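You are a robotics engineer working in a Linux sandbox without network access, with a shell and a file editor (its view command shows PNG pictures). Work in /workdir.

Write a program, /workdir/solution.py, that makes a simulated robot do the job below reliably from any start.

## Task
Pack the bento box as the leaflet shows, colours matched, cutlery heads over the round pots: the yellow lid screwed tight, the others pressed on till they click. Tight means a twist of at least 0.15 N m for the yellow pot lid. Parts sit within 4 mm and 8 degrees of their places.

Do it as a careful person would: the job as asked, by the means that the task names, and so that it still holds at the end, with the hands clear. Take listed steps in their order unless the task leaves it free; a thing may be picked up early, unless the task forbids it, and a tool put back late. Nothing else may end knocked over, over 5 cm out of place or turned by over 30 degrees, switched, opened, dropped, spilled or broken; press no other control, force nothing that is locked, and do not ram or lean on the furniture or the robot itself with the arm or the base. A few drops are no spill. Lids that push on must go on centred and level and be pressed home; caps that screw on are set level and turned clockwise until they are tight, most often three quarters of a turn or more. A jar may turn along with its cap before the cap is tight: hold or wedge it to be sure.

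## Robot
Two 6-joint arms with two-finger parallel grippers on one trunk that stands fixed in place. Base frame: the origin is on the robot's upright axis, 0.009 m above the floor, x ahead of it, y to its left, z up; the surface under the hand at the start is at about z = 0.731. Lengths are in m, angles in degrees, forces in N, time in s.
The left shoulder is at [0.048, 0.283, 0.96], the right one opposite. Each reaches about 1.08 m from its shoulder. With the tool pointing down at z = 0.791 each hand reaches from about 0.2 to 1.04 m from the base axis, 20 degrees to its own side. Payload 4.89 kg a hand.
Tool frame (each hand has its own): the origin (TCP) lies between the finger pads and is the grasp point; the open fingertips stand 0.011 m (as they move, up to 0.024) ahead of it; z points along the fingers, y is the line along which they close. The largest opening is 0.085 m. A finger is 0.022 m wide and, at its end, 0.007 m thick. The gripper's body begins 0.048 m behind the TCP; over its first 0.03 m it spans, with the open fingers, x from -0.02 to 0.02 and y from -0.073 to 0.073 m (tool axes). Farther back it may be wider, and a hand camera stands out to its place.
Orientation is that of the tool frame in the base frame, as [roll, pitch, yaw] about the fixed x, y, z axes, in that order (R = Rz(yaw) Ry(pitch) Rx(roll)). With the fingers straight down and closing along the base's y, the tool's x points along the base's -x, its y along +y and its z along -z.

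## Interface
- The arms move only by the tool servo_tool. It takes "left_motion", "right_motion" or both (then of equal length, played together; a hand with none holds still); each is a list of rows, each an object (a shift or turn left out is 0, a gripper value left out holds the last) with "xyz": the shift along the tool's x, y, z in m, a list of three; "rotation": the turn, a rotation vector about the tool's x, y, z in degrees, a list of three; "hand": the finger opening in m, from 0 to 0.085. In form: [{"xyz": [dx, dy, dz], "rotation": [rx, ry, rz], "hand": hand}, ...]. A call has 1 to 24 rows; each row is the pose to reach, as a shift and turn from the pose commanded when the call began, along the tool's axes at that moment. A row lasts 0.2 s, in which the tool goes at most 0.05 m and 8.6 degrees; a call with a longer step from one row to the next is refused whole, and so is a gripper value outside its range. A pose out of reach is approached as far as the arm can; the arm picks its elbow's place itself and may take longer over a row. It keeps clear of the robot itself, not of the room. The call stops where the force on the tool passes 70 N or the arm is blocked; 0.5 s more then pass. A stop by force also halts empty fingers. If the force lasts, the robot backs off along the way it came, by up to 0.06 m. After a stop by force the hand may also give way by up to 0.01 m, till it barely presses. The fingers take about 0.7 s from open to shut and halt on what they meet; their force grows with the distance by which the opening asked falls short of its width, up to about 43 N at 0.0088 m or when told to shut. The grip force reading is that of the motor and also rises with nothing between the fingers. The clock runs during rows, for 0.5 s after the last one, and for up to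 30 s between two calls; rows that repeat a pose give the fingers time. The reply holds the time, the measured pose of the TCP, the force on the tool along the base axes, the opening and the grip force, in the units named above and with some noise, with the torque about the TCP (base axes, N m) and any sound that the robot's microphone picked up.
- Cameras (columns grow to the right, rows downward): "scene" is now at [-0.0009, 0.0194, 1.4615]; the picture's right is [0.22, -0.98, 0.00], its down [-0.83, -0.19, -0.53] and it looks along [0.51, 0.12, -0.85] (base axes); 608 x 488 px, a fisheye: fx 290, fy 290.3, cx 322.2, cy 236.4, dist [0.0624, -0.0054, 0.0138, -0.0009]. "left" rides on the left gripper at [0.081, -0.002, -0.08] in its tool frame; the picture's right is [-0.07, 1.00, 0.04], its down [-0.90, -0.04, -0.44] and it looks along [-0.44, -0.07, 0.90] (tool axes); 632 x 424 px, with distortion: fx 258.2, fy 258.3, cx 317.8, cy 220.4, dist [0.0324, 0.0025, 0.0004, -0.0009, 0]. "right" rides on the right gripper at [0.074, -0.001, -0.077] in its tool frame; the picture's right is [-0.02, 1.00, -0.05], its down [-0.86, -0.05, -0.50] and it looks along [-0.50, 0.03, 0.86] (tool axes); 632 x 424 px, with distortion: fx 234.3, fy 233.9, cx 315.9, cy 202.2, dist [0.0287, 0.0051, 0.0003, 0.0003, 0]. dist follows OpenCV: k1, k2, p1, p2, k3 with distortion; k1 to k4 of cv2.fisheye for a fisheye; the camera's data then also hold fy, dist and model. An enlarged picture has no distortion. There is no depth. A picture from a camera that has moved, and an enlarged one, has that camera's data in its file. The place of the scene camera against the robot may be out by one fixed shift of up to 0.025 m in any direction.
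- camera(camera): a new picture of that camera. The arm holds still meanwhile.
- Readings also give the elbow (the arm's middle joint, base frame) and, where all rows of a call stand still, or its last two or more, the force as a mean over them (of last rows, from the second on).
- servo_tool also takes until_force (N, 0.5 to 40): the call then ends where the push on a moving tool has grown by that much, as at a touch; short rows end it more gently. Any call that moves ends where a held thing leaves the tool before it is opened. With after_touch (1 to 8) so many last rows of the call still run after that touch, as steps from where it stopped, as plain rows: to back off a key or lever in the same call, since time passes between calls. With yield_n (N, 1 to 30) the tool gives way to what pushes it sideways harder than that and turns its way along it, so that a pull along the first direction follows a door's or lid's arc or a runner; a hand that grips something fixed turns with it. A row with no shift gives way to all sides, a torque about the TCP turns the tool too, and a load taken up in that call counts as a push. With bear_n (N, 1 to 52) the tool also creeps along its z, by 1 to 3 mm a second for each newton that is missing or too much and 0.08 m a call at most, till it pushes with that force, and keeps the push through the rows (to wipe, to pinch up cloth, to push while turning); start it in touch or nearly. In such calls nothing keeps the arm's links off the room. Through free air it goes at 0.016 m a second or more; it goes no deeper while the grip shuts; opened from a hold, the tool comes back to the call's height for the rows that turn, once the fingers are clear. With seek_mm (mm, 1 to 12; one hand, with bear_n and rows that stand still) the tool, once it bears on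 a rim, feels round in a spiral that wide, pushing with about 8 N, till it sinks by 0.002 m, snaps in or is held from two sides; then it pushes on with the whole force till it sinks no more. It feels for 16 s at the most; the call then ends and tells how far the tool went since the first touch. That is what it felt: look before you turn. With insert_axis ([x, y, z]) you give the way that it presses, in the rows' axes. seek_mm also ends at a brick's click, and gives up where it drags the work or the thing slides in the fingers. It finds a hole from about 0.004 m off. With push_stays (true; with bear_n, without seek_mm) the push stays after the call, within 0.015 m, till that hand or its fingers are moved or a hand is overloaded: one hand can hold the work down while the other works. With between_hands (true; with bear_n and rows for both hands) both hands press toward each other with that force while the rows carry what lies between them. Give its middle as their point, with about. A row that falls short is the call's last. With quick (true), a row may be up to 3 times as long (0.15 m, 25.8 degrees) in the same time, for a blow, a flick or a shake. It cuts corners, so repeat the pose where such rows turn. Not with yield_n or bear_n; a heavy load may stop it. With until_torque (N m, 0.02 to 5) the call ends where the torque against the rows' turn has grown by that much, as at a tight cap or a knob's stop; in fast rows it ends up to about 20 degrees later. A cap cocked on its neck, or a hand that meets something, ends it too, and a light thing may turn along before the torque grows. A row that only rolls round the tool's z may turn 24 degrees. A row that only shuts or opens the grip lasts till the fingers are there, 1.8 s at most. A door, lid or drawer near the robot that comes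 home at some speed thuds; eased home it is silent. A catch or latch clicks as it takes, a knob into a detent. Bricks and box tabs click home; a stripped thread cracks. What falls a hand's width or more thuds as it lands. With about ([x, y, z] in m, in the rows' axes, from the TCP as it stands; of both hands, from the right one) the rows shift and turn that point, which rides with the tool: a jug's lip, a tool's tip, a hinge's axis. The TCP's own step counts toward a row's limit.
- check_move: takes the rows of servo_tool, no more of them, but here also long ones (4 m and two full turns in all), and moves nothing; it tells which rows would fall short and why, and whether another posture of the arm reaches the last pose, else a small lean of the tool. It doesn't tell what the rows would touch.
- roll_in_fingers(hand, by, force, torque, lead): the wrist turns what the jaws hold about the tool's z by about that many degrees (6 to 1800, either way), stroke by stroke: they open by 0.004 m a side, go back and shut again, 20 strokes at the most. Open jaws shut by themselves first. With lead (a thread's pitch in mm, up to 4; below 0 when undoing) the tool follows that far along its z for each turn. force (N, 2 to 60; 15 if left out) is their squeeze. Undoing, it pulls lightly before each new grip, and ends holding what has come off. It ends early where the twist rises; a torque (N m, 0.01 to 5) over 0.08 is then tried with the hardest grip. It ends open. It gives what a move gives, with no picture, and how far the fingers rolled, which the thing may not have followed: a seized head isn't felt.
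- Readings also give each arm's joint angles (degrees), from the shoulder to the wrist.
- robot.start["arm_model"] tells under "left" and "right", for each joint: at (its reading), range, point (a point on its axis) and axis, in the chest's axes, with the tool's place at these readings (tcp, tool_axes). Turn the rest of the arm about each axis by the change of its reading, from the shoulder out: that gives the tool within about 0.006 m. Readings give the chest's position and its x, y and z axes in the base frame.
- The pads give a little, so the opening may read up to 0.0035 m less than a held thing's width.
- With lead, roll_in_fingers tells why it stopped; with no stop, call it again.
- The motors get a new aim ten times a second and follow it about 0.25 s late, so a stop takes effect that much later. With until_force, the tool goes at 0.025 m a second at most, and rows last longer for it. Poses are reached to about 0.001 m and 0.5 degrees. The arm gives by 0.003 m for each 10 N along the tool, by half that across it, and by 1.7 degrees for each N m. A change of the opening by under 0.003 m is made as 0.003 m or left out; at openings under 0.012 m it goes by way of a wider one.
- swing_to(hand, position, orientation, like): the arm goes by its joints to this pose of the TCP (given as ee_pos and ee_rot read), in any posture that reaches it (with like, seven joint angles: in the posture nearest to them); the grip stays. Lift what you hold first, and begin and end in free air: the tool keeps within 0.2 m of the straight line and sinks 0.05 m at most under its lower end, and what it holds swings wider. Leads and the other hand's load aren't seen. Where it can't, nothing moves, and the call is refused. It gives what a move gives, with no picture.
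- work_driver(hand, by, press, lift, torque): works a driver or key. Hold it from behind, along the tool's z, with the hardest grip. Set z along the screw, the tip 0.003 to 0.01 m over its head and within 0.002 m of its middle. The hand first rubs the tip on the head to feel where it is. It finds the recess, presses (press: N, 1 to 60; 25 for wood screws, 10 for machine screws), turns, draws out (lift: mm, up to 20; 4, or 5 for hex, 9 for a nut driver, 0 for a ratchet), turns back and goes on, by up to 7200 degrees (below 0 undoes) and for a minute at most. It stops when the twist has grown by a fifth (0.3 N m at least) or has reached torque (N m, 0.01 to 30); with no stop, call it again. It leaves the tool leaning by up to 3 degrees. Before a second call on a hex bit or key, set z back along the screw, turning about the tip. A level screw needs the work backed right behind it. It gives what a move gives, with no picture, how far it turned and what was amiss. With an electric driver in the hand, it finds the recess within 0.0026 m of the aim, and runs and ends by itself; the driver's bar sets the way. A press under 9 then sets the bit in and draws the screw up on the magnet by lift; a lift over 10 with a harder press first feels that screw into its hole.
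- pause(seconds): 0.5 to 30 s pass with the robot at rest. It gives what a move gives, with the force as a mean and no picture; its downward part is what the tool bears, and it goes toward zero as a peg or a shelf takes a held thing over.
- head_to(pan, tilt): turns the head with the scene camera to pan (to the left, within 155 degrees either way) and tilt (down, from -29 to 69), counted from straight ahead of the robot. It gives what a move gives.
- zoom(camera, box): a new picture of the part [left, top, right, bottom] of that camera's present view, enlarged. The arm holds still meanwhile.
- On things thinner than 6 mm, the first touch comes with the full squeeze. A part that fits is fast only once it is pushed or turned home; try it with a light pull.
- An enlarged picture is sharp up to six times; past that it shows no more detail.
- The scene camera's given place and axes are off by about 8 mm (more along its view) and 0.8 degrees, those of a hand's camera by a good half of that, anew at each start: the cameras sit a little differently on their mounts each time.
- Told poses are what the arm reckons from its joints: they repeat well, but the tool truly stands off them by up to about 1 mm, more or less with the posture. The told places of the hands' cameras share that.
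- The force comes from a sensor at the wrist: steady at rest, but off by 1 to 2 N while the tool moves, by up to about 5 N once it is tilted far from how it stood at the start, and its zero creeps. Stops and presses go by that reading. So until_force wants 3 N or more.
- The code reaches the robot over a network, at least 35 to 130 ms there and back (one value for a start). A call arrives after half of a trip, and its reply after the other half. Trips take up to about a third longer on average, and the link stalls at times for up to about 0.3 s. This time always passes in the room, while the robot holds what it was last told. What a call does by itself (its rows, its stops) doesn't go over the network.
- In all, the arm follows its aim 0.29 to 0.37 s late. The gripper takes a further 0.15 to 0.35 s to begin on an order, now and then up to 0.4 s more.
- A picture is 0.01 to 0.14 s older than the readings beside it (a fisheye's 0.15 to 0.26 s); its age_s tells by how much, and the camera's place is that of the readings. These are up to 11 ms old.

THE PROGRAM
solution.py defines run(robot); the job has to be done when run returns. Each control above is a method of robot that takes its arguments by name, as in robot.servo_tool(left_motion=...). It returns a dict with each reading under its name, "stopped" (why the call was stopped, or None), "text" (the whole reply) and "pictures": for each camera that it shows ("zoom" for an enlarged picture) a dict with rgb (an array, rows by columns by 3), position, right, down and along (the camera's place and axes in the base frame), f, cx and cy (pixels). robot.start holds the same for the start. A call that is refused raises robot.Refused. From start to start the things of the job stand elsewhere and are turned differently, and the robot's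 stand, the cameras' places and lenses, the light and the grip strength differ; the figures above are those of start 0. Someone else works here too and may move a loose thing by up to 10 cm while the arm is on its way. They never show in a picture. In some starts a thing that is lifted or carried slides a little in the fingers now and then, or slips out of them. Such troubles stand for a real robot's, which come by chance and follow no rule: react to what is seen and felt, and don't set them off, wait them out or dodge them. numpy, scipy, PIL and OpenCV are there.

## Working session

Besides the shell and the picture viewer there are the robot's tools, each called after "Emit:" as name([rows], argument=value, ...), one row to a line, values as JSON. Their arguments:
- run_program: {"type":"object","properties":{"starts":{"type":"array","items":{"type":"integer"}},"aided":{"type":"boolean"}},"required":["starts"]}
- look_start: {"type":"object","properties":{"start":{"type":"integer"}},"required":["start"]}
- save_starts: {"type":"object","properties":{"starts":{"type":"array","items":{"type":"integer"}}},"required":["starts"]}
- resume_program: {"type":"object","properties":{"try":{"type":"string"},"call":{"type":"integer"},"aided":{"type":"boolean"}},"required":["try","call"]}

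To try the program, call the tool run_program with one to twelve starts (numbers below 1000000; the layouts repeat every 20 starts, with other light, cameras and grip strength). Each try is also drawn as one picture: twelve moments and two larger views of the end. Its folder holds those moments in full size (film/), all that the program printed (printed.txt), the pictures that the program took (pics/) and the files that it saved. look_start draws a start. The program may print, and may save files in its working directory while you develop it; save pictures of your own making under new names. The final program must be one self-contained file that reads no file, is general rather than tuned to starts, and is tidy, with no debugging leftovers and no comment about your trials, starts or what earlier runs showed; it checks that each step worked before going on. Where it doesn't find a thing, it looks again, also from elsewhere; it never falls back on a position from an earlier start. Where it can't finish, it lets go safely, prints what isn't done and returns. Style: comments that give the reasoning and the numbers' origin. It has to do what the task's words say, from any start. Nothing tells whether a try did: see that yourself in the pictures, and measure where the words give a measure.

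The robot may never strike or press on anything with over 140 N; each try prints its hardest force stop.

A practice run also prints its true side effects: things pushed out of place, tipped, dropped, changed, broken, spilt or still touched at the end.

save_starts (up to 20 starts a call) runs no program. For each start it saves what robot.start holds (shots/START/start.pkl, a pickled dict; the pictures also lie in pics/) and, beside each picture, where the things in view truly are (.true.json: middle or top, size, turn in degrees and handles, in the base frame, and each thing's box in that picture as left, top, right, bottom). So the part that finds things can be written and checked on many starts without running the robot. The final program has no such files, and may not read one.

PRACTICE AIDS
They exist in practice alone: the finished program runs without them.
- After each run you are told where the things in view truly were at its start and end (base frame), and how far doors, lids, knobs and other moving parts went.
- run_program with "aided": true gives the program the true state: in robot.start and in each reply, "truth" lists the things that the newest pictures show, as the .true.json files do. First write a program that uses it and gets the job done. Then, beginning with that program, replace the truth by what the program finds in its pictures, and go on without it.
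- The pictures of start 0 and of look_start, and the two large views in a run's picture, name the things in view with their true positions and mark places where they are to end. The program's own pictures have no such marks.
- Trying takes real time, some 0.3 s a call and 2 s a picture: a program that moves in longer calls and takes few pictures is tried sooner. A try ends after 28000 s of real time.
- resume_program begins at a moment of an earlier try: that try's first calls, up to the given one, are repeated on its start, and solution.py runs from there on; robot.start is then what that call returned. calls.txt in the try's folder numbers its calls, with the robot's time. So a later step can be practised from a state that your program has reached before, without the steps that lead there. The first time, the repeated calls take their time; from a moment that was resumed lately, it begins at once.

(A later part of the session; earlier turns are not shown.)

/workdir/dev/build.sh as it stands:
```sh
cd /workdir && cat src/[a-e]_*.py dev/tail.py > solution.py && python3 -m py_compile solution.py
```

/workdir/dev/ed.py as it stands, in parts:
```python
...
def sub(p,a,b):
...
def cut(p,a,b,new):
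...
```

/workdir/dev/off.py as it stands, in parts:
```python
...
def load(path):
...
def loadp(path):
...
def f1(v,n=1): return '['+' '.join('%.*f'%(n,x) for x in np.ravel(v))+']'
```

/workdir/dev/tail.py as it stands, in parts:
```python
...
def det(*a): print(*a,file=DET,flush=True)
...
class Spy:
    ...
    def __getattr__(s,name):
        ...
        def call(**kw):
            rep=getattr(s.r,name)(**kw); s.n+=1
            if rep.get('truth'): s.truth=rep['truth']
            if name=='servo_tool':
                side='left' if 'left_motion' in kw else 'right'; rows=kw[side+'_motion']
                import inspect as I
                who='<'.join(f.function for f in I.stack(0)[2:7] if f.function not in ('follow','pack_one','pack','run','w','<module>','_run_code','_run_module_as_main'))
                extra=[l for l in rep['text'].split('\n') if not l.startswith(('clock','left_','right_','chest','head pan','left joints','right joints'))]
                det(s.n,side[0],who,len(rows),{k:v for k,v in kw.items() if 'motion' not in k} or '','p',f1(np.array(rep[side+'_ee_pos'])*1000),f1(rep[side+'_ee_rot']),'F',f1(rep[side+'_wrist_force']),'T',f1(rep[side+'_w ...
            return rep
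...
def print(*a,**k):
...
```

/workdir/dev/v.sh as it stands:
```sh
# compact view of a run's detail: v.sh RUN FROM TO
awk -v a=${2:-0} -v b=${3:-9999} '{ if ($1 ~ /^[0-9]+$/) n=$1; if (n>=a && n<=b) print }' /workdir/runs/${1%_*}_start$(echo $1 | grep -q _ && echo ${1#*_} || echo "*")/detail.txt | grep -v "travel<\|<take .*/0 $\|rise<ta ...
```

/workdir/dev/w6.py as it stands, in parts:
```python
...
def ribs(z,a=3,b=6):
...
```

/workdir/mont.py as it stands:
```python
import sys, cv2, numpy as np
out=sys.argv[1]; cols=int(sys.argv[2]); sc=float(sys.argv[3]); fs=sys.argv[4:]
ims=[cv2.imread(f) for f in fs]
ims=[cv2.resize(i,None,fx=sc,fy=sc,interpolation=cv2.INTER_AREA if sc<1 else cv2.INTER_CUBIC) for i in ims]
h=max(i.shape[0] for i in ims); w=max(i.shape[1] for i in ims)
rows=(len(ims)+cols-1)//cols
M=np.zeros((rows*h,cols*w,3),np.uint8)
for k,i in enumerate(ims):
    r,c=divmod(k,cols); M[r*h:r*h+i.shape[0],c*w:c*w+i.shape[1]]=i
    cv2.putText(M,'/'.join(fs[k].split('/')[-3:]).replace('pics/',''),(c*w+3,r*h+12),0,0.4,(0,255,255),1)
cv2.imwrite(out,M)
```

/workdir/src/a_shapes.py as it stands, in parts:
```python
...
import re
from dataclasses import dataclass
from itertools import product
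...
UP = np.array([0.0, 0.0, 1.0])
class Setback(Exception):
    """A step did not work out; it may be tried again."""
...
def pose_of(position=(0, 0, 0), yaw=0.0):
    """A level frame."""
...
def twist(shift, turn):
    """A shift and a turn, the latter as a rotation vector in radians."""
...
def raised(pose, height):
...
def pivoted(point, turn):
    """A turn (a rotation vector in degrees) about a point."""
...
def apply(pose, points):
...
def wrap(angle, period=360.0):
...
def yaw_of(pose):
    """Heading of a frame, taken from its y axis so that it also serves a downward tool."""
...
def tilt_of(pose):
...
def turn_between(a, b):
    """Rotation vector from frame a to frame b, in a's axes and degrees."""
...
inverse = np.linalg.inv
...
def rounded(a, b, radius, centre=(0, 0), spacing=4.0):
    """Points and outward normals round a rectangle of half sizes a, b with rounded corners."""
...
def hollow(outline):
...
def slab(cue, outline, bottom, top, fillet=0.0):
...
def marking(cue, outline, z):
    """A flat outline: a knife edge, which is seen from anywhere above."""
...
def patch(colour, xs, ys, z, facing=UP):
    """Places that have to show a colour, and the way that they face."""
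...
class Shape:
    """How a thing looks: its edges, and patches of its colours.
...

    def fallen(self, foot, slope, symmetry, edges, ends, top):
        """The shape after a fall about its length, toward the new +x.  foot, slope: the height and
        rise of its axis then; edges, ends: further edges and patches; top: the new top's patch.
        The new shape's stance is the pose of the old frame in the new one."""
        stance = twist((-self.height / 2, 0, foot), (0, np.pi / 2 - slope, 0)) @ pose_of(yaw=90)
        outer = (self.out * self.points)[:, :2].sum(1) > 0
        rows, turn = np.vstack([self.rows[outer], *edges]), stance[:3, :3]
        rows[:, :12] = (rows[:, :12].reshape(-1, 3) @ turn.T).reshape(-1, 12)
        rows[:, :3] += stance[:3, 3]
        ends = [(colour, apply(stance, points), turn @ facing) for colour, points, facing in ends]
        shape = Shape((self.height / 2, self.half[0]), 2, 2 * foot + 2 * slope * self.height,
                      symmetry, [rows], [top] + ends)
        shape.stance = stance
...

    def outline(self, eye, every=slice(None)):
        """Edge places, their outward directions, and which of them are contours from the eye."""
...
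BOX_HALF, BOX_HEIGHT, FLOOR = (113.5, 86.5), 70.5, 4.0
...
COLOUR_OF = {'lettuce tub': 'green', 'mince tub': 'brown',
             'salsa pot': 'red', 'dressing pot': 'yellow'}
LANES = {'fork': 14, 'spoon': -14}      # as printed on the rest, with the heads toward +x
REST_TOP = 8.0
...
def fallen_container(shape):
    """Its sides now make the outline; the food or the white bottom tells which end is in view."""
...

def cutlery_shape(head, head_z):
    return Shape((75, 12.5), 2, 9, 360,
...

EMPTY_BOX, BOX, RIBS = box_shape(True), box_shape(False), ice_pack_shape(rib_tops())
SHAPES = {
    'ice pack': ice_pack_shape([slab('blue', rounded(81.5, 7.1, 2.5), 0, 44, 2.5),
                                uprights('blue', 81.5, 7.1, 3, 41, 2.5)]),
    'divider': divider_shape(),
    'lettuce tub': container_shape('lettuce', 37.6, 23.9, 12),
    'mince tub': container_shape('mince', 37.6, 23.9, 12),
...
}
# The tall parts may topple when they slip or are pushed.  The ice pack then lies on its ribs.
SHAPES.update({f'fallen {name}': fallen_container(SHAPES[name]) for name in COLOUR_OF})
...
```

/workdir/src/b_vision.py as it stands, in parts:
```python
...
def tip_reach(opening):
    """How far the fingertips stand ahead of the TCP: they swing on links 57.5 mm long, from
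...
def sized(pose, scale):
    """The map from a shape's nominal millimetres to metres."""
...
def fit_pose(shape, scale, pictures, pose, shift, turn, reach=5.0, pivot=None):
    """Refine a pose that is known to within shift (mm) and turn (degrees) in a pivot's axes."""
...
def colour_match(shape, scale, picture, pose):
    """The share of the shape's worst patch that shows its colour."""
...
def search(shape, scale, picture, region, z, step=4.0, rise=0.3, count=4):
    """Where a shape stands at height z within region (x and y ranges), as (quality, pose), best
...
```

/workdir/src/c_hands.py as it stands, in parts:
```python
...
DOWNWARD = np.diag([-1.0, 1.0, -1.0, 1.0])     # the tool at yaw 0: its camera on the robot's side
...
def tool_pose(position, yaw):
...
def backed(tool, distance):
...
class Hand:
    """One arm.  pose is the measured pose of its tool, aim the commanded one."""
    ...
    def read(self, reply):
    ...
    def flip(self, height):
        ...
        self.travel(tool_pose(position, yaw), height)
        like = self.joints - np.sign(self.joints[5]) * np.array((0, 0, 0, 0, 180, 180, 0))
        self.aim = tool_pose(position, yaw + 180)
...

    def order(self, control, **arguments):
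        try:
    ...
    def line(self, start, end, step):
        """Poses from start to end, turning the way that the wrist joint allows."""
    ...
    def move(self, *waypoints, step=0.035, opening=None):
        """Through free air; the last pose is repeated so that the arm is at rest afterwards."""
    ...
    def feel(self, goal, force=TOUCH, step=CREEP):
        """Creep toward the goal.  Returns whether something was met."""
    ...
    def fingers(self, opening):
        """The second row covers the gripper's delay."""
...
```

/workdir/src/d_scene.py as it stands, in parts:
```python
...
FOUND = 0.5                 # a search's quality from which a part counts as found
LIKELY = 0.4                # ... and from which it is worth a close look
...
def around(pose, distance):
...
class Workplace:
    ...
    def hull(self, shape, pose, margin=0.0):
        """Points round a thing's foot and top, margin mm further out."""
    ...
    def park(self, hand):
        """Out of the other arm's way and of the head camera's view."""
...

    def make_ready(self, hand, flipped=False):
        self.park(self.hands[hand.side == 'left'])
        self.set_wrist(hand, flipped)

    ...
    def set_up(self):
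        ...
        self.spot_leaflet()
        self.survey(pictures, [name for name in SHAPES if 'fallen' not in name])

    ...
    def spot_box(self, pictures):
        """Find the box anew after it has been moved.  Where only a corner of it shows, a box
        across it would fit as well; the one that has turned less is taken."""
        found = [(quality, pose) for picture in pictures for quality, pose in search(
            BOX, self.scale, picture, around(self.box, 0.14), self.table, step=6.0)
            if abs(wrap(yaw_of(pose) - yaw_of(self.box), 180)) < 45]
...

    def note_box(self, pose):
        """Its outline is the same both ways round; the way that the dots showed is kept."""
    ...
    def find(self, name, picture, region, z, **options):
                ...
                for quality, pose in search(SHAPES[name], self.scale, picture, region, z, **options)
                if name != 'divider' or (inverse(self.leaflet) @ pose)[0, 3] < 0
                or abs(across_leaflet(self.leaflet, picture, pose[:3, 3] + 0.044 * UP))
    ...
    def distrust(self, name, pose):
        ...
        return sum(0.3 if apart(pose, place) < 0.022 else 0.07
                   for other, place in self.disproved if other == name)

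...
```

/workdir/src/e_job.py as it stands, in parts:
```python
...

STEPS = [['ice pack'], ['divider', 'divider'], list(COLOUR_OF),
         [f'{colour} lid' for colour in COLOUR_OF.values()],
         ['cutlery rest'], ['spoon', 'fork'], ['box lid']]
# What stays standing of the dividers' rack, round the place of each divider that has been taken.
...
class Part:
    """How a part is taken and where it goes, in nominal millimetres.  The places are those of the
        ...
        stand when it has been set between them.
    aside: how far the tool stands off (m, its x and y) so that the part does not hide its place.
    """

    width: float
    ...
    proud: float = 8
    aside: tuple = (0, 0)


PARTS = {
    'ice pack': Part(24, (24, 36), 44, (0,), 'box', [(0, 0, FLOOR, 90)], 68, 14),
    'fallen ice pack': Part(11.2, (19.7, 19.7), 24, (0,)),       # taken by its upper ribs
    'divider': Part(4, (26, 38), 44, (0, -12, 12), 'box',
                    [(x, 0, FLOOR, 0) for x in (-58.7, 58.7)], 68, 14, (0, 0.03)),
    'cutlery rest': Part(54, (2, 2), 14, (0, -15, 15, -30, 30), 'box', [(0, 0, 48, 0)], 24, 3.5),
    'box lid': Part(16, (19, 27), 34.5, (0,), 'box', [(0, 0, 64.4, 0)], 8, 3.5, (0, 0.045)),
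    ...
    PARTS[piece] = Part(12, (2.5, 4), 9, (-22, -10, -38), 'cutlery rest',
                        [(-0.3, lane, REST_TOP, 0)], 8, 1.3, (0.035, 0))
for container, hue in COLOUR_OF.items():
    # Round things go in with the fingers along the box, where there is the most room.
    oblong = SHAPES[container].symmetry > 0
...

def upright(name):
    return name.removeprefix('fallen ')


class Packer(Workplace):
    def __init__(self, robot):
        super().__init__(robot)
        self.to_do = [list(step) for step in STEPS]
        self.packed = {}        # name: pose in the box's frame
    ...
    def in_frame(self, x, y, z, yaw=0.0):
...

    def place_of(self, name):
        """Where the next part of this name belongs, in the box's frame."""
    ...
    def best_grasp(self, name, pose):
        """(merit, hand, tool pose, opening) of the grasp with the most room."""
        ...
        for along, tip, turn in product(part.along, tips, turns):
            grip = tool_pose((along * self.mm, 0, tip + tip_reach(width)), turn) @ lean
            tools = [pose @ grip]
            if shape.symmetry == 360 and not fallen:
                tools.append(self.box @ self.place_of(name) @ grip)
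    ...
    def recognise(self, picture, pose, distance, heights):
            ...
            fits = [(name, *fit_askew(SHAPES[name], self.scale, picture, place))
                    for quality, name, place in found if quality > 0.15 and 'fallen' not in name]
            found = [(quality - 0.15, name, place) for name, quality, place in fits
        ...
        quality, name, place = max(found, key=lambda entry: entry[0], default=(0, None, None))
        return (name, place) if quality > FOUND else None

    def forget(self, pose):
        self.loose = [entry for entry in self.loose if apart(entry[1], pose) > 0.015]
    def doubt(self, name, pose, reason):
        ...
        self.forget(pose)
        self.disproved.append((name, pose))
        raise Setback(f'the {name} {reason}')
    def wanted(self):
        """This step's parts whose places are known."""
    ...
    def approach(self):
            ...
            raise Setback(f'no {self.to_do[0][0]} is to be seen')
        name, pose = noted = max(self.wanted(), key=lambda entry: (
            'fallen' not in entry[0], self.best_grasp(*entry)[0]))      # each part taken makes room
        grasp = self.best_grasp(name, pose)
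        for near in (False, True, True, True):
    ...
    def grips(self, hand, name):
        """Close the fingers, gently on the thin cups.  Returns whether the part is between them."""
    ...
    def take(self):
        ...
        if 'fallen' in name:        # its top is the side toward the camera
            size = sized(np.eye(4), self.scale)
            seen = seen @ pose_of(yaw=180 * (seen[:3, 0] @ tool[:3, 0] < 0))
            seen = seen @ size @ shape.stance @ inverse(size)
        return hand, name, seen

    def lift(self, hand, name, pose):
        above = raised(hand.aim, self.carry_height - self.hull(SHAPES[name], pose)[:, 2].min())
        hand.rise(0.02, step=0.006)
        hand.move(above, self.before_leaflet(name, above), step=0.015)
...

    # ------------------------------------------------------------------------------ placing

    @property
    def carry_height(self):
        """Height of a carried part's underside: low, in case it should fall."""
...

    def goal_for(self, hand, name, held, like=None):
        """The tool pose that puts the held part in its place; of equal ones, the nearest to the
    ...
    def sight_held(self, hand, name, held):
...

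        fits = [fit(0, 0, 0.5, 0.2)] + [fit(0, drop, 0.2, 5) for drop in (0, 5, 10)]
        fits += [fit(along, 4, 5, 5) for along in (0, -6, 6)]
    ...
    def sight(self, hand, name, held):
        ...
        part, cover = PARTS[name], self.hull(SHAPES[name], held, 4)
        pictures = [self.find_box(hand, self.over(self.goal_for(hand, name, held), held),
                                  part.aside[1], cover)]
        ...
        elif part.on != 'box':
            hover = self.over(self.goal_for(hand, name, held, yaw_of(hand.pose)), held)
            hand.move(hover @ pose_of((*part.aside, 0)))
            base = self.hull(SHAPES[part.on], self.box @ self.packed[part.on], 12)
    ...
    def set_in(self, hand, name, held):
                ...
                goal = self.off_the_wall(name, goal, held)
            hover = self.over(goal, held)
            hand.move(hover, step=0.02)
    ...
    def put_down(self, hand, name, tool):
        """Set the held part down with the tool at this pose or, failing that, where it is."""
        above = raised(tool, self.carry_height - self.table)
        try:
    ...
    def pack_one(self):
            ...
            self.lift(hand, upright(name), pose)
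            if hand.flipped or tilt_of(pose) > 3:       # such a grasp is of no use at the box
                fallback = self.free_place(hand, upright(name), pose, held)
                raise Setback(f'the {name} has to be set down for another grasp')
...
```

```bash
cd /workdir && cat dev/ed.py dev/x_n.py dev/off.py | head -70; python3 - <<'EOF'
import pickle,numpy as np
S=pickle.load(open('/workdir/runs/049_start158/state/318.pkl','rb'))
m=S['start']['arm_model']
for s in m: print(s,{k:np.round(v,3).tolist() for k,v in m[s].items()})
EOF
grep -n "yellow lid" runs/049_start162/detail.txt | sed -n 1,14p | cut -c1-170
```

```text
A,B,C,D,J=['/workdir/src/'+n+'.py' for n in ('a_shapes','b_vision','c_hands','d_scene','e_job')]
T='/workdir/dev/tail.py'
def sub(p,a,b):
    s=open(p).read(); assert a in s,(p,a); open(p,'w').write(s.replace(a,b))
def cut(p,a,b,new):
    s=open(p).read(); i=s.index(a); j=s.index(b,i+1) if b else len(s); open(p,'w').write(s[:i]+new+s[j:])
w.to_do=w.to_do[:1]+[[]]*0
import builtins
full=[list(s) for s in STEPS]
k=[i for i,s in enumerate(STEPS) if w.to_do[0][0] in s][0]
w.to_do=[CFG.get('only') or w.to_do[0]]+full[k+1:]
if CFG.get('forget'): w.loose=[]
n=len(w.to_do); tries=0
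while len(w.to_do)==n and tries<8:
    tries+=1
    try: w.pack_one()
    except Setback as e:
        print(e)
        for h in w.hands: w.withdraw(h)
import pickle,sys,time,glob,numpy as np,cv2
src=''.join(open(f).read() for f in sorted(glob.glob('/workdir/src/[a-z]_*.py')))
exec(src,globals())
sys.path.insert(0,'/workdir/dev')
from show import montage,save
class Cam:
    def __init__(s,name,err): s.name=name; s.error=err
def load(path):
    D=pickle.load(open(path,'rb'))
    cams={n:Cam(n,e) for n,e in D['err'].items()}
    pics=[]
    for d in D['log']:
        p=Picture(d,cams[d['camera']]); p.data=d; pics.append(p)
        if 'clear' in d: p.clear=d['clear']
    return D,cams,pics
def draw(p,items,scale,im=None):
    if im is None:
        im=(p.rgb*255).astype(np.uint8).copy()
        im[p.clear==0]=im[p.clear==0]*0.6+40
    for shape,pose in items:
        T=inverse(p.pose)@sized(pose,scale)
        pts,ac,c=shape.outline(inverse(T)[:3,3])
        for u,v in p.pixels(apply(T,pts[c])):
            if abs(u)<5000 and abs(v)<5000: cv2.circle(im,(int(u*16),int(v*16)),14,(255,0,255),-1,cv2.LINE_AA,4)
    return im
def loadp(path):
    D=pickle.load(open(path,'rb')); p=Picture(D['data'],Cam(D['camera'],D['err']))
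    p.clear=np.unpackbits(D['clear'])[:p.clear.size].reshape(p.clear.shape); p.D=D
    return p
def f1(v,n=1): return '['+' '.join('%.*f'%(n,x) for x in np.ravel(v))+']'
35:scale 1.0552 table 0.7308 green lid [512 -420] 50; yellow lid [722 -524] 0; red lid [803 -436] 0; spoon [465 128] -105; brown lid [559 -297] 176; ice pack [535 73] 72;
320:==== state 255 left [['green lid', 'brown lid', 'red lid', 'yellow lid']] cpu 49
322:    257 search yellow lid [1.00 1.00 1.00] [722.4 -526.4 730.8] -0.0
324:    259 search yellow lid [1.00 1.00 1.00] [722.3 -526.5 730.8] -0.0
325:== approach yellow lid [722.3 -526.5 730.8] -0.0 merit 8.6 room 44.1
328:    262 fit take yellow lid 1.00 d [-0.1 -0.0 0.0] [0.0 0.0 0.0] at [722.2 -526.5 730.8] -0.0
329:    259 fit take yellow lid 1.00 d [0.3 0.0 -0.6] [0.0 0.0 0.0] at [722.5 -526.5 730.3] -0.0
339:!!!! 271 the yellow lid slipped in the fingers; trying again
388:==== state 308 left [['green lid', 'brown lid', 'yellow lid']] cpu 51
435:==== state 343 left [['green lid', 'yellow lid']] cpu 52
482:==== state 378 left [['yellow lid']] cpu 53
484:    381 search yellow lid [0.94 0.94 0.94] [649.8 -171.8 730.7] -0.0
486:    383 search yellow lid [1.00 1.00 1.00] [649.5 -171.7 730.8] -0.0
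487:== approach yellow lid [649.5 -171.7 730.8] -0.0 merit 8.4 room 5.8Traceback (most recent call last):
  File "<stdin>", line 4, in <module>
    return _wrapfunc(a, 'round', decimals=decimals, out=out)
    return _wrapit(obj, method, *args, **kwds)
    result = getattr(arr, method)(*args, **kwds)
numpy._core._exceptions._UFuncOutputCastingError: Cannot cast ufunc 'multiply' output from dtype('float64') to dtype('bool') with casting rule 'same_kind'
```

```bash
cd /workdir && cat > dev/ik2.py <<'EOF'
exec(open('/workdir/dev/off.py').read())
S=pickle.load(open('/workdir/runs/049_start158/state/318.pkl','rb'))
M=S['start']['arm_model']
print({k:v for k,v in M['left'].items() if k in('at','range','point')})
def fk(side,q,pts=False):
    m=M[side]; T=np.eye(4); P=[]
    for a,at,p,ax in zip(q,m['at'],m['point'],m['axis']):
        P.append(apply(T,p))
        T=T@pivoted(p,np.array(ax)*(a-at))
    E=pose_of(m['tcp']); E[:3,:3]=np.array(m['tool_axes']).T
    C=pose_of((0,0,.96))
    return (C@T@E, apply(C,np.array(P))) if pts else C@T@E
def ik(side,q,goal):
    idx=[0,1,3,4,5,6]
    def f(x):
        qq=q.copy(); qq[idx]=x; T=fk(side,qq)
        return np.r_[(T-goal)[:3,3]*300,turn_between(T,goal)]
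    r=least_squares(f,q[idx]); q=q.copy(); q[idx]=r.x; return q
class R: start=S['start']
for side in ('left','right'):
    h=Hand(R,side)
    for name,goal in [(f'roll{r}',pose_of((0.42,0,.93))@twist((0,0,0),(-h.sign*np.pi/2,0,0))@DOWNWARD@pose_of(yaw=-h.sign*r)) for r in (45,135,-45)]+[('div',pose_of((0.44,0,.92))@twist((0,0,0),(0,np.pi/4,0))@DOWNWARD)]:
        q=h.joints.astype(float); a=tool_pose((0.45,0.3*h.sign,0.95),0); q=ik(side,q,a)
        Q=[]
        for p in h.line(a,backed(goal,.1),.035)+h.line(backed(goal,.1),goal,.035):
            q=ik(side,q,p); Q.append(q)
        Q=np.array(Q)
        print(side,name,'cam',f1(goal[:3,0]),'z',f1(goal[:3,2]),'end',f1(q,0),'min',f1(Q.min(0)[4:],0),'max',f1(Q.max(0)[4:],0),'step',f1(abs(np.diff(Q,axis=0)).max(0)[4:],0),'w1',f1(fk(side,q,1)[1][4],2))
EOF
python3 dev/ik2.py
```

```text
{'at': [11.91, 3.84, 0.0, 100.79, 104.63, 89.97, 11.9], 'range': [[-170.0, 170.0], [-95.0, 112.0], [0.0, 0.0], [2.0, 164.0], [-66.0, 273.0], [-170.0, 170.0], [-175.0, 175.0]], 'point': [[0.06, 0.42, 0.0], [0.0315, 0.285, 0.0], [0.0315, 0.285, 0.0], [0.0864, 0.4073, 0.424], [0.4575, 0.329, 0.325], [0.4313, 0.2047, 0.325], [0.5292, 0.184, 0.225]]}
left roll45 cam [-0.7 -0.0 0.7] z [0.0 -1.0 -0.0] end [7 22 0 124 56 -7 -45] min [56 -7 -45] max [115 89 9] step [14 5 16] w1 [0.44 0.37 1.03]
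left roll135 cam [0.7 -0.0 0.7] z [0.0 -1.0 -0.0] end [7 22 0 124 56 -7 45] min [56 -7 4] max [115 92 64] step [11 5 11] w1 [0.44 0.37 1.03]
left roll-45 cam [-0.7 0.0 -0.7] z [0.0 -1.0 -0.0] end [7 22 0 124 56 -7 -135] min [56 -7 -135] max [160 88 -4] step [22 5 19] w1 [0.44 0.37 1.03]
left div cam [-0.7 0.0 0.7] z [-0.7 0.0 -0.7] end [26 35 0 78 71 72 19] min [55 72 3] max [112 90 19] step [8 3 4] w1 [0.60 0.15 1.16]
right roll45 cam [-0.7 0.0 0.7] z [0.0 1.0 -0.0] end [7 22 0 124 56 -7 -45] min [56 -7 -45] max [115 89 9] step [14 5 16] w1 [0.43 -0.37 1.03]
right roll135 cam [0.7 0.0 0.7] z [0.0 1.0 -0.0] end [7 22 0 124 56 -7 45] min [56 -7 4] max [115 92 64] step [11 5 11] w1 [0.43 -0.37 1.03]
right roll-45 cam [-0.7 -0.0 -0.7] z [0.0 1.0 -0.0] end [7 22 0 124 56 -7 -135] min [56 -7 -135] max [160 88 -4] step [22 5 19] w1 [0.43 -0.37 1.03]
right div cam [-0.7 0.0 0.7] z [-0.7 0.0 -0.7] end [26 35 0 78 71 72 19] min [55 72 3] max [112 90 19] step [8 3 4] w1 [0.60 -0.15 1.16]
```

```bash
cd /workdir && python3 - <<'EOF'
s=open('dev/ik2.py').read()
s=s[:s.index("for side in ('left','right'):")].replace("print({k","0 and print({k")+'''
def sim(h,name,goal):
    q=h.joints.astype(float); a=tool_pose((0.45,0.3*h.sign,1.0),0); q=ik(h.side,q,a)
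    Q=[]
    for p in h.line(a,backed(goal,.08),.035)+h.line(backed(goal,.08),goal,.035):
        q=ik(h.side,q,p); Q.append(q)
    Q=np.array(Q)
    print(h.side,name,'cam',f1(goal[:3,0]),'z',f1(goal[:3,2]),'end',f1(q,0),'min',f1(Q.min(0)[4:],0),'max',f1(Q.max(0)[3:],0),'step',f1(abs(np.diff(Q,axis=0)).max(0)[4:],0),'w1',f1(fk(h.side,q,1)[1][4],2))
g,t=Hand(R,'left'),Hand(R,'right')
offer=pose_of((0.5,0,1.0),-30*g.sign)@pivoted((0,0,0),(-90*g.sign,0,0))@DOWNWARD@pose_of(yaw=-45*g.sign)
sim(g,'offer',offer)
for turn in (0,90,180,-90): sim(t,turn,offer@pivoted((0,0,0),(180,0,0))@pose_of(yaw=turn))
for turn in (0,180): sim(t,'div',offer@pivoted((0,0,0),(-90,0,0))@pose_of(yaw=turn))
'''
open('dev/ik2.py','w').write(s)
EOF
python3 dev/ik2.py
```

```text
left offer cam [-0.6 0.4 0.7] z [-0.5 -0.9 -0.0] end [8 36 0 85 31 22 -45] min [30 22 -45] max [118 106 88 3] step [7 3 8] w1 [0.64 0.34 1.10]
right 0 cam [-0.6 0.4 0.7] z [0.5 0.9 0.0] end [13 40 0 127 258 43 135] min [91 16 1] max [147 268 89 135] step [26 5 17] w1 [0.41 -0.33 0.90]
right 90 cam [0.6 -0.4 0.7] z [0.5 0.9 0.0] end [13 40 0 127 258 43 225] min [76 11 4] max [145 268 91 225] step [44 8 33] w1 [0.41 -0.33 0.90]
right 180 cam [0.6 -0.4 -0.7] z [0.5 0.9 0.0] end [13 40 0 127 258 43 -45] min [115 31 -52] max [153 268 95 -4] step [9 6 4] w1 [0.41 -0.33 0.90]
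right -90 cam [-0.6 0.4 -0.7] z [0.5 0.9 0.0] end [13 40 0 127 258 43 45] min [114 31 -6] max [152 268 88 45] step [10 4 8] w1 [0.41 -0.33 0.90]
right div cam [-0.6 0.4 0.7] z [-0.6 0.4 -0.7] end [18 29 0 77 72 58 38] min [60 58 4] max [116 105 90 38] step [5 4 5] w1 [0.61 -0.23 1.23]
right div cam [0.6 -0.4 -0.7] z [-0.6 0.4 -0.7] end [18 29 0 77 72 58 -142] min [60 57 -145] max [122 122 90 -6] step [6 2 6] w1 [0.61 -0.23 1.23]
```

```bash
cd /workdir && cat > /tmp/h.py <<'EOF'
exec(open('/workdir/dev/off.py').read())
for f in ('338','340','343','322','325'):
    p=loadp(f'runs/049_start158/dbg/{f}.pkl')
    n,sc,po,su=max((e for e in p.D['fits'] if e[0]=='green lid'),key=lambda e:e[3])
    sh=SHAPES['green lid']; out=[]
    for w in (2,2.5,3,3.5,4):
        H=Shape(sh.half,sh.corner,11,180,[marking('light',hollow(rounded(*(sh.half-w),sh.corner-w)),11)],[])
        out.append(fit_pose(H,sc,[p],po,(.3,.3,0),(0,0,0),1.0)[1])
    print(f,f1(out,2))
EOF
python3 /tmp/h.py; python3 mont.py /tmp/m.png 2 0.7 runs/049_start165/dbg/{065,066}.jpg
```

```text
338 [0.85 0.92 1.00 1.00 1.00]
340 [0.59 0.91 0.86 0.78 0.72]
343 [0.51 0.71 0.86 0.95 0.71]
322 [0.25 0.24 0.00 0.00 0.00]
325 [0.33 0.31 0.00 0.00 0.00]
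```

View /tmp/m.png

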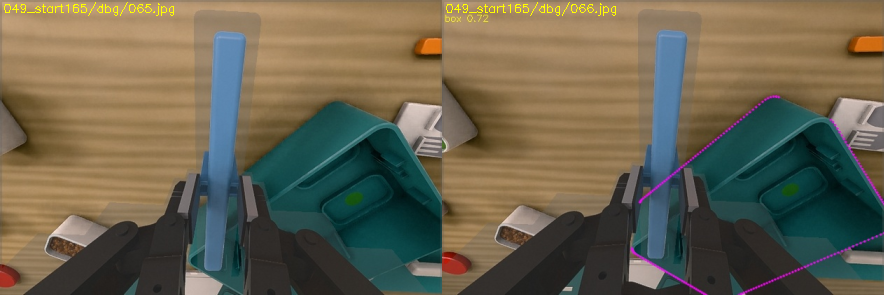

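```bash
cd /workdir && cat > /tmp/h.py <<'EOF'
exec(open('/workdir/dev/off.py').read())
import re,collections
res=collections.defaultdict(list)
for d in sorted(glob.glob('runs/0[34]*_start*')):
    try: L=open(d+'/detail.txt').read()
    except: continue
    for n,name in set(re.findall(r' (\d+) search (\w+ lid) \[[01]\.[05-9]',L)):
        if name=='box lid' or ('158' in d and name=='green lid'): continue
        try: p=loadp(f'{d}/dbg/{int(n):03d}.pkl')
        except Exception as e: continue
        _,sc,po,su=max((e for e in p.D['fits'] if e[0]==name),key=lambda e:e[3]*colour_match(SHAPES[name],e[1],p,e[2]))
        sh=SHAPES[name]; w=3.4
        H=Shape(sh.half,sh.corner,11,180,[marking('light',hollow(rounded(*(sh.half-w),sh.corner-w)),11)],[])
        res[name].append((fit_pose(H,sc,[p],po,(.3,.3,0),(0,0,0),1.0)[1],d,n))
for k,v in res.items():
    v.sort(); print(k,len(v),[(round(float(a),2),b[5:],c) for a,b,c in v[-4:]])
EOF
python3 /tmp/h.py
```

```text
yellow lid 89 [(0.0, '049_start163', '316'), (0.0, '049_start164', '311'), (0.0, '049_start164', '313'), (0.2, '031_start69', '323')]
green lid 82 [(0.0, '049_start163', '376'), (0.0, '049_start164', '411'), (0.0, '049_start164', '413'), (0.06, '048_start135', '382')]
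brown lid 114 [(0.73, '041_start34', '423'), (0.8, '041_start34', '649'), (0.84, '041_start34', '647'), (0.89, '041_start34', '498')]
red lid 84 [(0.0, '049_start163', '280'), (0.0, '049_start163', '282'), (0.0, '049_start164', '277'), (0.0, '049_start164', '279')]
```

```bash
cd /workdir && sed -i 's/v\[-4:\]/v[-22:] if a>0.1/' /tmp/h.py && python3 /tmp/h.py | grep brown; python3 mont.py /tmp/m.png 3 0.6 runs/041_start34/dbg/{423,498,649}.jpg
```

```text
brown lid 114 [(0.11, '049_start149', '348'), (0.16, '031_start69', '323'), (0.38, '031_start69', '432'), (0.46, '041_start34', '485'), (0.47, '041_start34', '425'), (0.49, '041_start34', '463'), (0.53, '041_start34', '482'), (0.56, '041_start34', '465'), (0.57, '041_start34', '443'), (0.57, '041_start34', '445'), (0.59, '041_start34', '440'), (0.6, '041_start34', '487'), (0.61, '041_start34', '460'), (0.7, '041_start34', '420'), (0.7, '041_start34', '500'), (0.73, '041_start34', '423'), (0.8, '041_start34', '649'), (0.84, '041_start34', '647'), (0.89, '041_start34', '498')]
```

View /tmp/m.png

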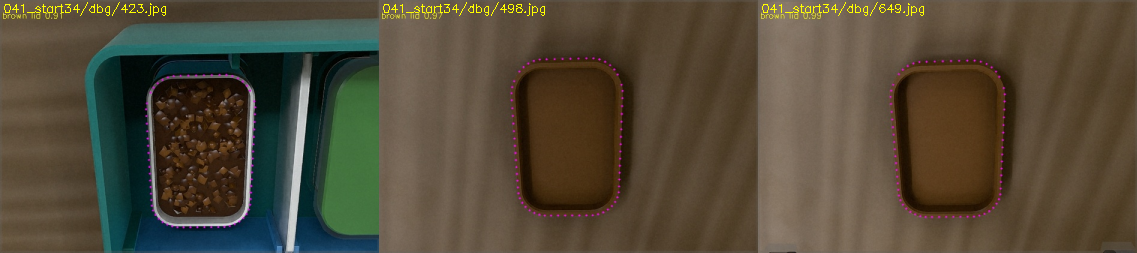

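```bash
cd /workdir && cp -r src /tmp/src_049 && cat > /tmp/e2.py <<'EOF'
exec(open('/workdir/dev/ed.py').read())
sub(A,"from dataclasses import dataclass","from dataclasses import dataclass, replace")
cut(A,"    def fallen(self","    def outline(self",'''    def restood(self, stance, half, height, symmetry, edges, patches):
        """The thing on another face.  stance: the pose of its upright frame, in which the edges
        are given, in the new one."""
        rows = np.vstack(edges)
        rows[:, :12] = (rows[:, :12].reshape(-1, 3) @ stance[:3, :3].T).reshape(-1, 12)
        rows[:, :3] += stance[:3, 3]
        shape = Shape(half, self.corner if stance[2, 2] < -0.5 else 2, height, symmetry, [rows],
                      patches)
        shape.stance = stance
        return shape

    def fallen(self, foot, slope, symmetry, edges, ends, top):
        """The shape after a fall about its length, toward the new +x.  foot, slope: the height and
        rise of its axis then; edges, ends: further edges and patches; top: the new top's patch."""
        stance = twist((-self.height / 2, 0, foot), (0, np.pi / 2 - slope, 0)) @ pose_of(yaw=90)
        outer = (self.out * self.points)[:, :2].sum(1) > 0
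        ends = [(colour, apply(stance, points), stance[:3, :3] @ facing)
                for colour, points, facing in ends]
        return self.restood(stance, (self.height / 2, self.half[0]),
                            2 * (foot + slope * self.height), symmetry, [self.rows[outer], *edges],
                            [top] + ends)

    def overturned(self):
        return self.restood(pivoted(self.height / 2 * UP, (180, 0, 0)), self.half, self.height,
                            self.symmetry, [self.rows], self.patches)

''')
cut(A,"# The tall parts may topple",None,'''# A part that slips or is pushed may land on another face.  The ice pack then lies on its ribs.
SHAPES.update({f'fallen {name}': fallen_container(SHAPES[name]) for name in COLOUR_OF})
SHAPES['fallen ice pack'] = SHAPES['ice pack'].fallen(
    12, 0, 180, [], [], patch('blue', (-15, 15), range(-70, 71, 20), 19))
SHAPES['flat divider'] = flat_divider_shape()
SHAPES.update({f'overturned {name}': SHAPES[name].overturned() for name in (*LIDS, *LANES)})
# A lid's outline is the same either way up; what tells is the inner edge of its skirt.
SKIRTS = {name: skirt_shape(SHAPES[name]) for name in LIDS}


def upright(name):
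    """The name of the part itself, whichever way it lies."""
    return re.sub('^(fallen|flat|overturned) ', '', name)
''')
sub(A,"LANES = {","LIDS = [f'{colour} lid' for colour in COLOUR_OF.values()]\nLANES = {")
sub(A,"def cutlery_shape(",'''def skirt_shape(lid):
    inside = hollow(rounded(*lid.half - 3.4, lid.corner - 3.4))
    return Shape(lid.half, lid.corner, 11, lid.symmetry, [marking('light', inside, 11)], [])


def cutlery_shape(''')
sub(A,"EMPTY_BOX, BOX, RIBS =",'''def flat_divider_shape():
    shape = Shape((50.5, 22), 4, 4, 180, [slab('white', rounded(50.5, 22, 4), 0, 4, 0.5)],
                  [patch('white', range(-40, 41, 20), (y,), 4) for y in (-15, 0, 15)])
    shape.stance = twist((0, 22, 2), (np.pi / 2, 0, 0))
    return shape


EMPTY_BOX, BOX, RIBS =''')

cut(C,"        like = self.joints - np.sign","    def order(",'''        self.swing(tool_pose(position, yaw + 180),
                   self.joints - np.sign(self.joints[5]) * np.array((0, 0, 0, 0, 180, 180, 0)))

    def swing(self, pose, like):
        """Go by the joints, to the posture nearest to these angles."""
        self.aim = pose
        angles = Rotation.from_matrix(pose[:3, :3]).as_euler('xyz', degrees=True)
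        self.order(self.robot.swing_to, hand=self.side, position=pose[:3, 3].tolist(),
                   orientation=angles.tolist(), like=like.tolist())

''')

sub(D,"""    def make_ready(self, hand, flipped=False):
        self.park(self.hands[hand.side == 'left'])
""","""    def other(self, hand):
        return self.hands[hand.side == 'left']

    def make_ready(self, hand, flipped=False):
        self.park(self.other(hand))
""")
sub(D,"[name for name in SHAPES if 'fallen' not in name]","{upright(name) for name in SHAPES}")
cut(D,"        found = [(quality, pose) for picture in pictures for quality, pose in search(\n            BOX","    def note_box",'''        found = [(quality - abs(wrap(yaw_of(pose) - yaw_of(self.box), 180)) / 200, pose)
                 for picture in pictures for quality, pose in search(
                     BOX, self.scale, picture, around(self.box, 0.15), self.table, step=6.0)
                 if quality > FOUND]
        if found:
            self.note_box(max(found, key=lambda entry: entry[0])[1])

''')
sub(D,"across it would fit as well; the one that has turned less is taken.","across it would fit as well, so a turn counts against a match.")
sub(D,"if name != 'divider' or (inverse(self.leaflet) @ pose)[0, 3] < 0","if upright(name) != 'divider' or (inverse(self.leaflet) @ pose)[0, 3] < 0")

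sub(J,"""STEPS = [['ice pack'], ['divider', 'divider'], list(COLOUR_OF),
         [f'{colour} lid' for colour in COLOUR_OF.values()],
         ['cutlery rest'], ['spoon', 'fork'], ['box lid']]""","""STEPS = [['ice pack'], ['divider', 'divider'], list(COLOUR_OF), LIDS, ['cutlery rest'],
         ['spoon', 'fork'], ['box lid']]""")
sub(J,"""so that the part does not hide its place.
""","""so that the part does not hide its place.
    offset: how far toward the camera the grasp is shifted, to leave room for the other hand.
""")
sub(J,"    aside: tuple = (0, 0)\n","    aside: tuple = (0, 0)\n    offset: float = 0\n")
sub(J,"    'cutlery rest': Part(","    'flat divider': Part(44, (1, 1), 4, (0,), offset=23),\n    'cutlery rest': Part(")
sub(J,"8, 1.3, (0.035, 0))\n","8, 1.3, (0.035, 0))\n    PARTS[f'overturned {piece}'] = replace(PARTS[piece], along=(-15,), offset=14)\n")
cut(J,"\n\n\ndef upright(name)","\n\n\nclass Packer","\n    PARTS[f'overturned {hue} lid'] = replace(PARTS[f'{hue} lid'], along=(0,), offset=13 * oblong)")
sub(J,"""tip + tip_reach(width)), turn) @ lean
            tools = [pose @ grip]
            if shape.symmetry == 360 and not fallen:""","""tip + tip_reach(width)), turn) @ lean
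            tools = [pose @ grip @ self.in_frame(part.offset, 0, 0)]
            if shape.symmetry == 360 and name == upright(name):""")
sub(J,"for quality, name, place in found if quality > 0.15 and 'fallen' not in name]","for quality, name, place in found if quality > 0.15 and name == upright(name)]")
sub(J,"""        return (name, place) if quality > FOUND else None

    def forget""","""        if quality <= FOUND:
            return None
        if upright(name) in SKIRTS:
            skirt = fit_pose(SKIRTS[upright(name)], self.scale, [picture], place, (0.3, 0.3, 0),
                             (0, 0, 0), 1.0)[1]
            name = f'overturned {upright(name)}' if skirt > LIKELY else upright(name)
        return name, place

    def forget""")
sub(J,"self.disproved.append((name, pose))","self.disproved.append((upright(name), pose))")
sub(D,"in self.disproved if other == name)","in self.disproved if other == upright(name))")
sub(J,"""        name, pose = noted = max(self.wanted(), key=lambda entry: (
            'fallen' not in entry[0], self.best_grasp(*entry)[0]))      # each part taken makes room
""","""        name, pose = noted = max(self.wanted(), key=lambda entry: (     # each part taken makes room
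            entry[0] in self.to_do[0], self.best_grasp(*entry)[0]))
""")
sub(J,"""        above = raised(hand.aim, self.carry_height - self.hull(SHAPES[name], pose)[:, 2].min())
""","""        underside = self.hull(SHAPES[name], pose)[:, 2].min()
        above = raised(hand.aim, self.carry_height(name) - underside)
""")
cut(J,"    @property\n    def carry_height","    def goal_for",'''    def carry_height(self, name):
        """Height of a carried part's underside: low, in case it should fall, but clear of the
        box's rim however far it may slide down between the pads."""
        slide = (PARTS[name].top - PARTS[name].tips[0]) * self.mm
        return self.table + BOX_HEIGHT * self.mm + slide + 0.006

    def over(self, goal, name, held):
        return raised(goal, self.carry_height(name) - (goal @ held)[2, 3])

''')
sub(J,"self.over(self.goal_for(hand, name, held), held)","self.over(self.goal_for(hand, name, held), name, held)")
sub(J,"yaw_of(hand.pose)), held)\n","yaw_of(hand.pose)), name, held)\n")
sub(J,"self.over(goal, held)","self.over(goal, name, held)")
sub(J,"raised(tool, self.carry_height - self.table)","raised(tool, self.carry_height(name) - self.table)")
sub(J,"for drop in (0, 5, 10)]","for drop in (0, 5, 10, 15)]")
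sub(J,"    # ------------------------------------------------------------------------------ placing\n",'''    def second_grasp(self, name, pose, offer):
        """Where the other hand takes a part that is held out at pose, by the tool at offer: from
        the part's top, beside the first hand's pads or across them, and with its camera high.
        Returns the tool's pose and that of the part's upright frame."""
        part, shape, proper = PARTS[name], SHAPES[name], PARTS[upright(name)]
        top = max((pose @ pose_of(yaw=turn) @ self.stance(shape) for turn in (0, shape.symmetry)),
                  key=lambda frame: frame[2, 2])
        level = proper.tips[1] * self.mm + tip_reach(proper.width * self.mm)
        beside = pose_of(-part.offset * self.mm * offer[:3, 0])
        tools = [beside @ top @ tool_pose((part.along[0] * self.mm, 0, level), turn)
                 for turn in ((0, 180) if shape.symmetry else (-90, 90))]
        return max(tools, key=lambda tool: tool[2, 0]), top

    def hand_over(self, giver, name, held):
        """Set a part upright by passing it to the other hand.  Returns that hand and the part's
        pose in it.  Straight across, the wrists would be in their singular posture, so the first
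        hand points 30 degrees to the rear; its camera is half up, to suit every second grasp."""
        taker, sign = self.other(giver), giver.sign
        offer = (pose_of((0.5, 0, self.table + 0.22), -30 * sign)
                 @ pivoted((0, 0, 0), (-90 * sign, 0, 0)) @ tool_pose((0, 0, 0), 45 * sign))
        tool, pose = self.second_grasp(name, offer @ held, offer)
        parked = {}
        for hand in (giver, taker):
            self.park(hand)
        try:
            for hand, goal in ((giver, offer), (taker, tool)):
                parked[hand] = hand.aim, hand.joints
                hand.swing(backed(goal, 0.08), hand.joints * (1, 1, 1, 1, 1, 0, 0))
            giver.move(offer)
            taker.move(backed(tool, 0.03), opening=PARTS[upright(name)].width * self.mm + 0.02)
            if taker.feel(tool) or not self.grips(taker, upright(name)):
                raise Setback(f'the {taker.side} hand did not get hold of the {name}')
        finally:
            empty = giver if taker.holding else taker
            empty.holding = None
            empty.fingers(empty.opening + 0.015)
            for hand in parked:
                hand.move(backed(hand.aim, 0.08), step=0.015)
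            for hand, posture in parked.items():
                hand.swing(*posture)
        return taker, inverse(tool) @ pose

    # ------------------------------------------------------------------------------ placing
''')
sub(J,"""            size = sized(np.eye(4), self.scale)
            seen = seen @ pose_of(yaw=180 * (seen[:3, 0] @ tool[:3, 0] < 0))
            seen = seen @ size @ shape.stance @ inverse(size)
""","""            seen = seen @ pose_of(yaw=180 * (seen[:3, 0] @ tool[:3, 0] < 0)) @ self.stance(shape)
""")
sub(J,"    def place_of(self, name):",'''    def stance(self, shape):
        size = sized(np.eye(4), self.scale)
        return size @ shape.stance @ inverse(size)

    def place_of(self, name):''')
sub(J,"""            if hand.flipped or tilt_of(pose) > 3:       # such a grasp is of no use at the box
                fallback""","""            awkward = hand.flipped or tilt_of(pose) > 3 or name != upright(name)
            if name.startswith(('flat', 'overturned')):
                hand, held = self.hand_over(hand, name, held)
                name, pose = upright(name), hand.pose @ held
            if awkward:                 # such a grasp is of no use at the box
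                fallback""")
EOF
python3 /tmp/e2.py && sh dev/build.sh && awk 'length>100' src/*.py; grep -n "spot_box" src/*.py; echo '{"state":"/workdir/runs/049_start158/state/318.pkl","exec":"/workdir/dev/x_n.py","only":["green lid"]}' > dev/cfg.json
```

```text
src/d_scene.py:233:    def spot_box(self, pictures):
src/e_job.py:214:        self.spot_box(pictures)
src/e_job.py:406:            self.spot_box([hand.look(cover=cover),
```

Emit:
resume_program(try="049_start158", call=335)

```text
start 158: the program ran to its end; ended at 651 s after 46 calls; force stops 0; side effects: bento lettuce lid is still touched; picture: runs/050_start158/film.png
truly, at the start (base frame, m): bento box middle [0.584, 0.051, 0.776], turned -3.0 degrees; ice pack middle [0.299, 0.088, 0.762], turned 175.0 degrees; divider middle [0.369, -0.16, 0.762], turned 88.0 degrees; divider middle [0.425, -0.145, 0.767], turned 89.0 degrees; lettuce tub middle [0.477, -0.071, 0.759], turned -16.0 degrees; mince tub middle [0.537, -0.16, 0.759], turned -61.0 degrees; salsa pot middle [0.505, -0.339, 0.759], turned 162.0 degrees; dressing pot middle [0.495, -0.26, 0.759], turned -136.0 degrees; travel fork middle [0.318, 0.411, 0.745], turned 99.0 degrees; travel spoon middle [0.343, 0.185, 0.745], turned 98.0 degrees; cutlery rest middle [0.418, 0.112, 0.747], turned 96.0 degrees; green tub lid middle [0.694, -0.116, 0.746], turned -150.0 degrees; brown tub lid middle [0.409, -0.263, 0.746], turned -154.0 degrees; red pot lid middle [0.691, -0.347, 0.746], turned 36.0 degrees; yellow pot lid middle [0.33, -0.119, 0.746], turned -92.0 degrees; bento lid middle [0.576, 0.387, 0.758], turned 61.0 degrees
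truly, at the end (base frame, m): bento box middle [0.586, 0.051, 0.776], turned -3.0 degrees; ice pack middle [0.586, 0.052, 0.766], turned 177.0 degrees; divider middle [0.643, 0.048, 0.766], turned -3.0 degrees; divider middle [0.529, 0.053, 0.766], turned -2.0 degrees; lettuce tub middle [0.531, 0.095, 0.763], turned -3.0 degrees; mince tub middle [0.527, 0.012, 0.763], turned -3.0 degrees; salsa pot middle [0.645, 0.09, 0.763], turned -110.0 degrees; dressing pot middle [0.641, 0.006, 0.763], turned -49.0 degrees; travel fork middle [0.318, 0.411, 0.745], turned 99.0 degrees; travel spoon middle [0.343, 0.185, 0.745], turned 98.0 degrees; cutlery rest middle [0.418, 0.112, 0.747], turned 96.0 degrees; green tub lid middle [0.373, 0.426, 0.901], turned 26.0 degrees; brown tub lid middle [0.527, 0.012, 0.779], turned 178.0 degrees; red pot lid middle [0.645, 0.09, 0.779], turned 124.0 degrees; yellow pot lid middle [0.346, -0.05, 0.746], turned -92.0 degrees; bento lid middle [0.576, 0.387, 0.758], turned 61.0 degrees
a move of the left hand was refused: it found no way there; nothing moved
a move of the left hand was refused: it found no way there; nothing moved
a move of the left hand was refused: it found no way there; nothing moved
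a move of the left hand was refused: it found no way there; nothing moved
a move of the left hand was refused: it found no way there; nothing moved
a move of the left hand was refused: it found no way there; nothing moved
a move of the left hand was refused: it found no way there; nothing moved
a move of the left hand was refused: it found no way there; nothing moved
gave up: a move of the left hand was refused: it found no way there; nothing moved
left: [['green lid'], ['cutlery rest'], ['spoon', 'fork'], ['box lid']] calls 355 cpu 2
```

```bash
cd /workdir && python3 - <<'EOF'
exec(open('/workdir/dev/ed.py').read())
sub(T,"            if name=='servo_tool':","            if name=='swing_to': det(s.n,'swing',kw['hand'],f1(kw['position'],3),'like',f1(kw['like'],0),'got',f1(rep[kw['hand']+'_joint angles'],0),rep['stopped'])\n            if name=='servo_tool':")
EOF
W=170 sh dev/v.sh 050_158 0 352; tail -25 runs/050_start158/calls.txt | cut -c1-150 | head -14
```

```text
 322 search green lid [0.98 0.96 0.96 0.94 0.88 0.25] [743.5 -210.0 740.6] 35.5
 322 search overturned green lid [0.98 0.98 0.98 0.98 0.98 0.26] [743.3 -209.9 740.6] 35.5
 322 fit recognise other 1.00 d [-0.9 1.1 0.0] [0.0 0.0 -0.0] at [742.2 -209.6 740.6] 35.5
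 324 search green lid [1.00 1.00 1.00 1.00 0.37 0.26] [743.4 -208.8 740.4] 36.4
 324 search overturned green lid [1.00 1.00 1.00 1.00 0.37 0.26] [743.3 -208.9 740.3] 36.4
 324 fit recognise other 0.95 d [-1.1 -0.0 0.0] [0.0 0.0 -0.0] at [742.6 -209.5 740.6] 36.4
== approach overturned green lid [743.4 -208.8 740.6] 36.4 merit 8.5 room 48.6
 327 fit take green lid 1.00 d [-0.4 -0.3 0.0] [0.0 0.0 0.0] at [743.3 -209.3 740.6] 36.4
 324 fit take green lid 1.00 d [0.5 0.1 -0.7] [0.0 0.0 -0.0] at [743.6 -208.9 739.9] 36.4
329 r send<fingers<grips<take 2 p [732.9 -216.9 766.3] [-179.7 -0.2 -143.5] F [-0.7 0.0 2.0] T [-0.02 0.00 0.01] w 53.0/35 
330 r send<move<rise<lift 5 p [733.2 -216.8 786.3] [-179.7 -0.2 -143.5] F [-0.3 -0.1 -0.3] T [0.01 -0.02 0.00] w 53.0/35 
331 r send<move<lift 7 p [727.4 -216.5 846.5] [-179.7 -0.3 -143.5] F [0.2 -0.2 0.3] T [0.03 0.06 0.01] w 53.0/34 
335 r send<move<hand_over 4 p [499.8 0.1 960.7] [90.2 -44.8 -150.0] F [-1.7 -4.2 -1.7] T [0.25 0.15 -0.44] w 53.0/35 
336 l send<move<hand_over 3 p [480.2 70.6 942.4] [-90.2 -45.2 -150.3] F [0.0 2.1 0.8] T [0.04 -0.02 -0.04] w 73.1/0 
337 l send<feel<hand_over 15 p [495.4 45.0 942.5] [-90.3 -45.1 -150.3] F [0.0 2.4 0.5] T [0.01 -0.04 -0.06] w 73.1/0 
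338 l send<fingers<grips<hand_over 2 p [495.2 45.2 942.4] [-90.3 -45.1 -150.4] F [-1.5 2.6 0.8] T [0.38 0.02 -0.18] w 53.7/35 
339 r send<fingers<hand_over 2 p [500.2 -0.2 960.8] [90.1 -44.8 -150.0] F [-2.1 -4.1 -1.6] T [0.25 0.14 -0.49] w 68.3/0 
340 r send<move<hand_over 7 p [539.7 -69.3 960.7] [90.1 -44.8 -150.0] F [-2.0 -3.6 -1.8] T [0.25 0.16 -0.45] w 68.3/0 
341 l send<move<hand_over 7 p [455.8 114.6 942.8] [-90.2 -45.1 -150.4] F [0.6 1.6 0.5] T [0.01 -0.07 -0.08] w 53.7/35 
343 r send<fingers<grips<set_aside 2 p [450.1 -419.9 1049.4] [179.9 -0.1 -180.0] F [-0.1 0.2 0.0] T [-0.02 0.00 0.00] w 41.1/0 
344 r send<fingers<let_go<set_aside 2 p [450.1 -419.9 1049.4] [179.9 -0.1 -180.0] F [0.3 0.0 0.0] T [0.02 0.06 0.01] w 56.4/0 
!!!! 344 a move of the left hand was refused: it found no way there; nothing moved
!!!! 346 a move of the left hand was refused: it found no way there; nothing moved
!!!! 347 a move of the left hand was refused: it found no way there; nothing moved
!!!! 348 a move of the left hand was refused: it found no way there; nothing moved
!!!! 349 a move of the left hand was refused: it found no way there; nothing moved
!!!! 350 a move of the left hand was refused: it found no way there; nothing moved
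!!!! 351 a move of the left hand was refused: it found no way there; nothing moved
!!!! 352 a move of the left hand was refused: it found no way there; nothing moved
348 603.6 s servo_tool
349 607.3 s servo_tool
350 609.6 s swing_to
351 612.7 s swing_to
352 614.2 s servo_tool
353 615.5 s servo_tool
354 619.1 s servo_tool
355 620.8 s servo_tool
356 622.3 s servo_tool
357 624.4 s servo_tool
358 626.5 s servo_tool
359 628.7 s swing_to
360 630.5 s servo_tool
361 632.0 s servo_tool
```

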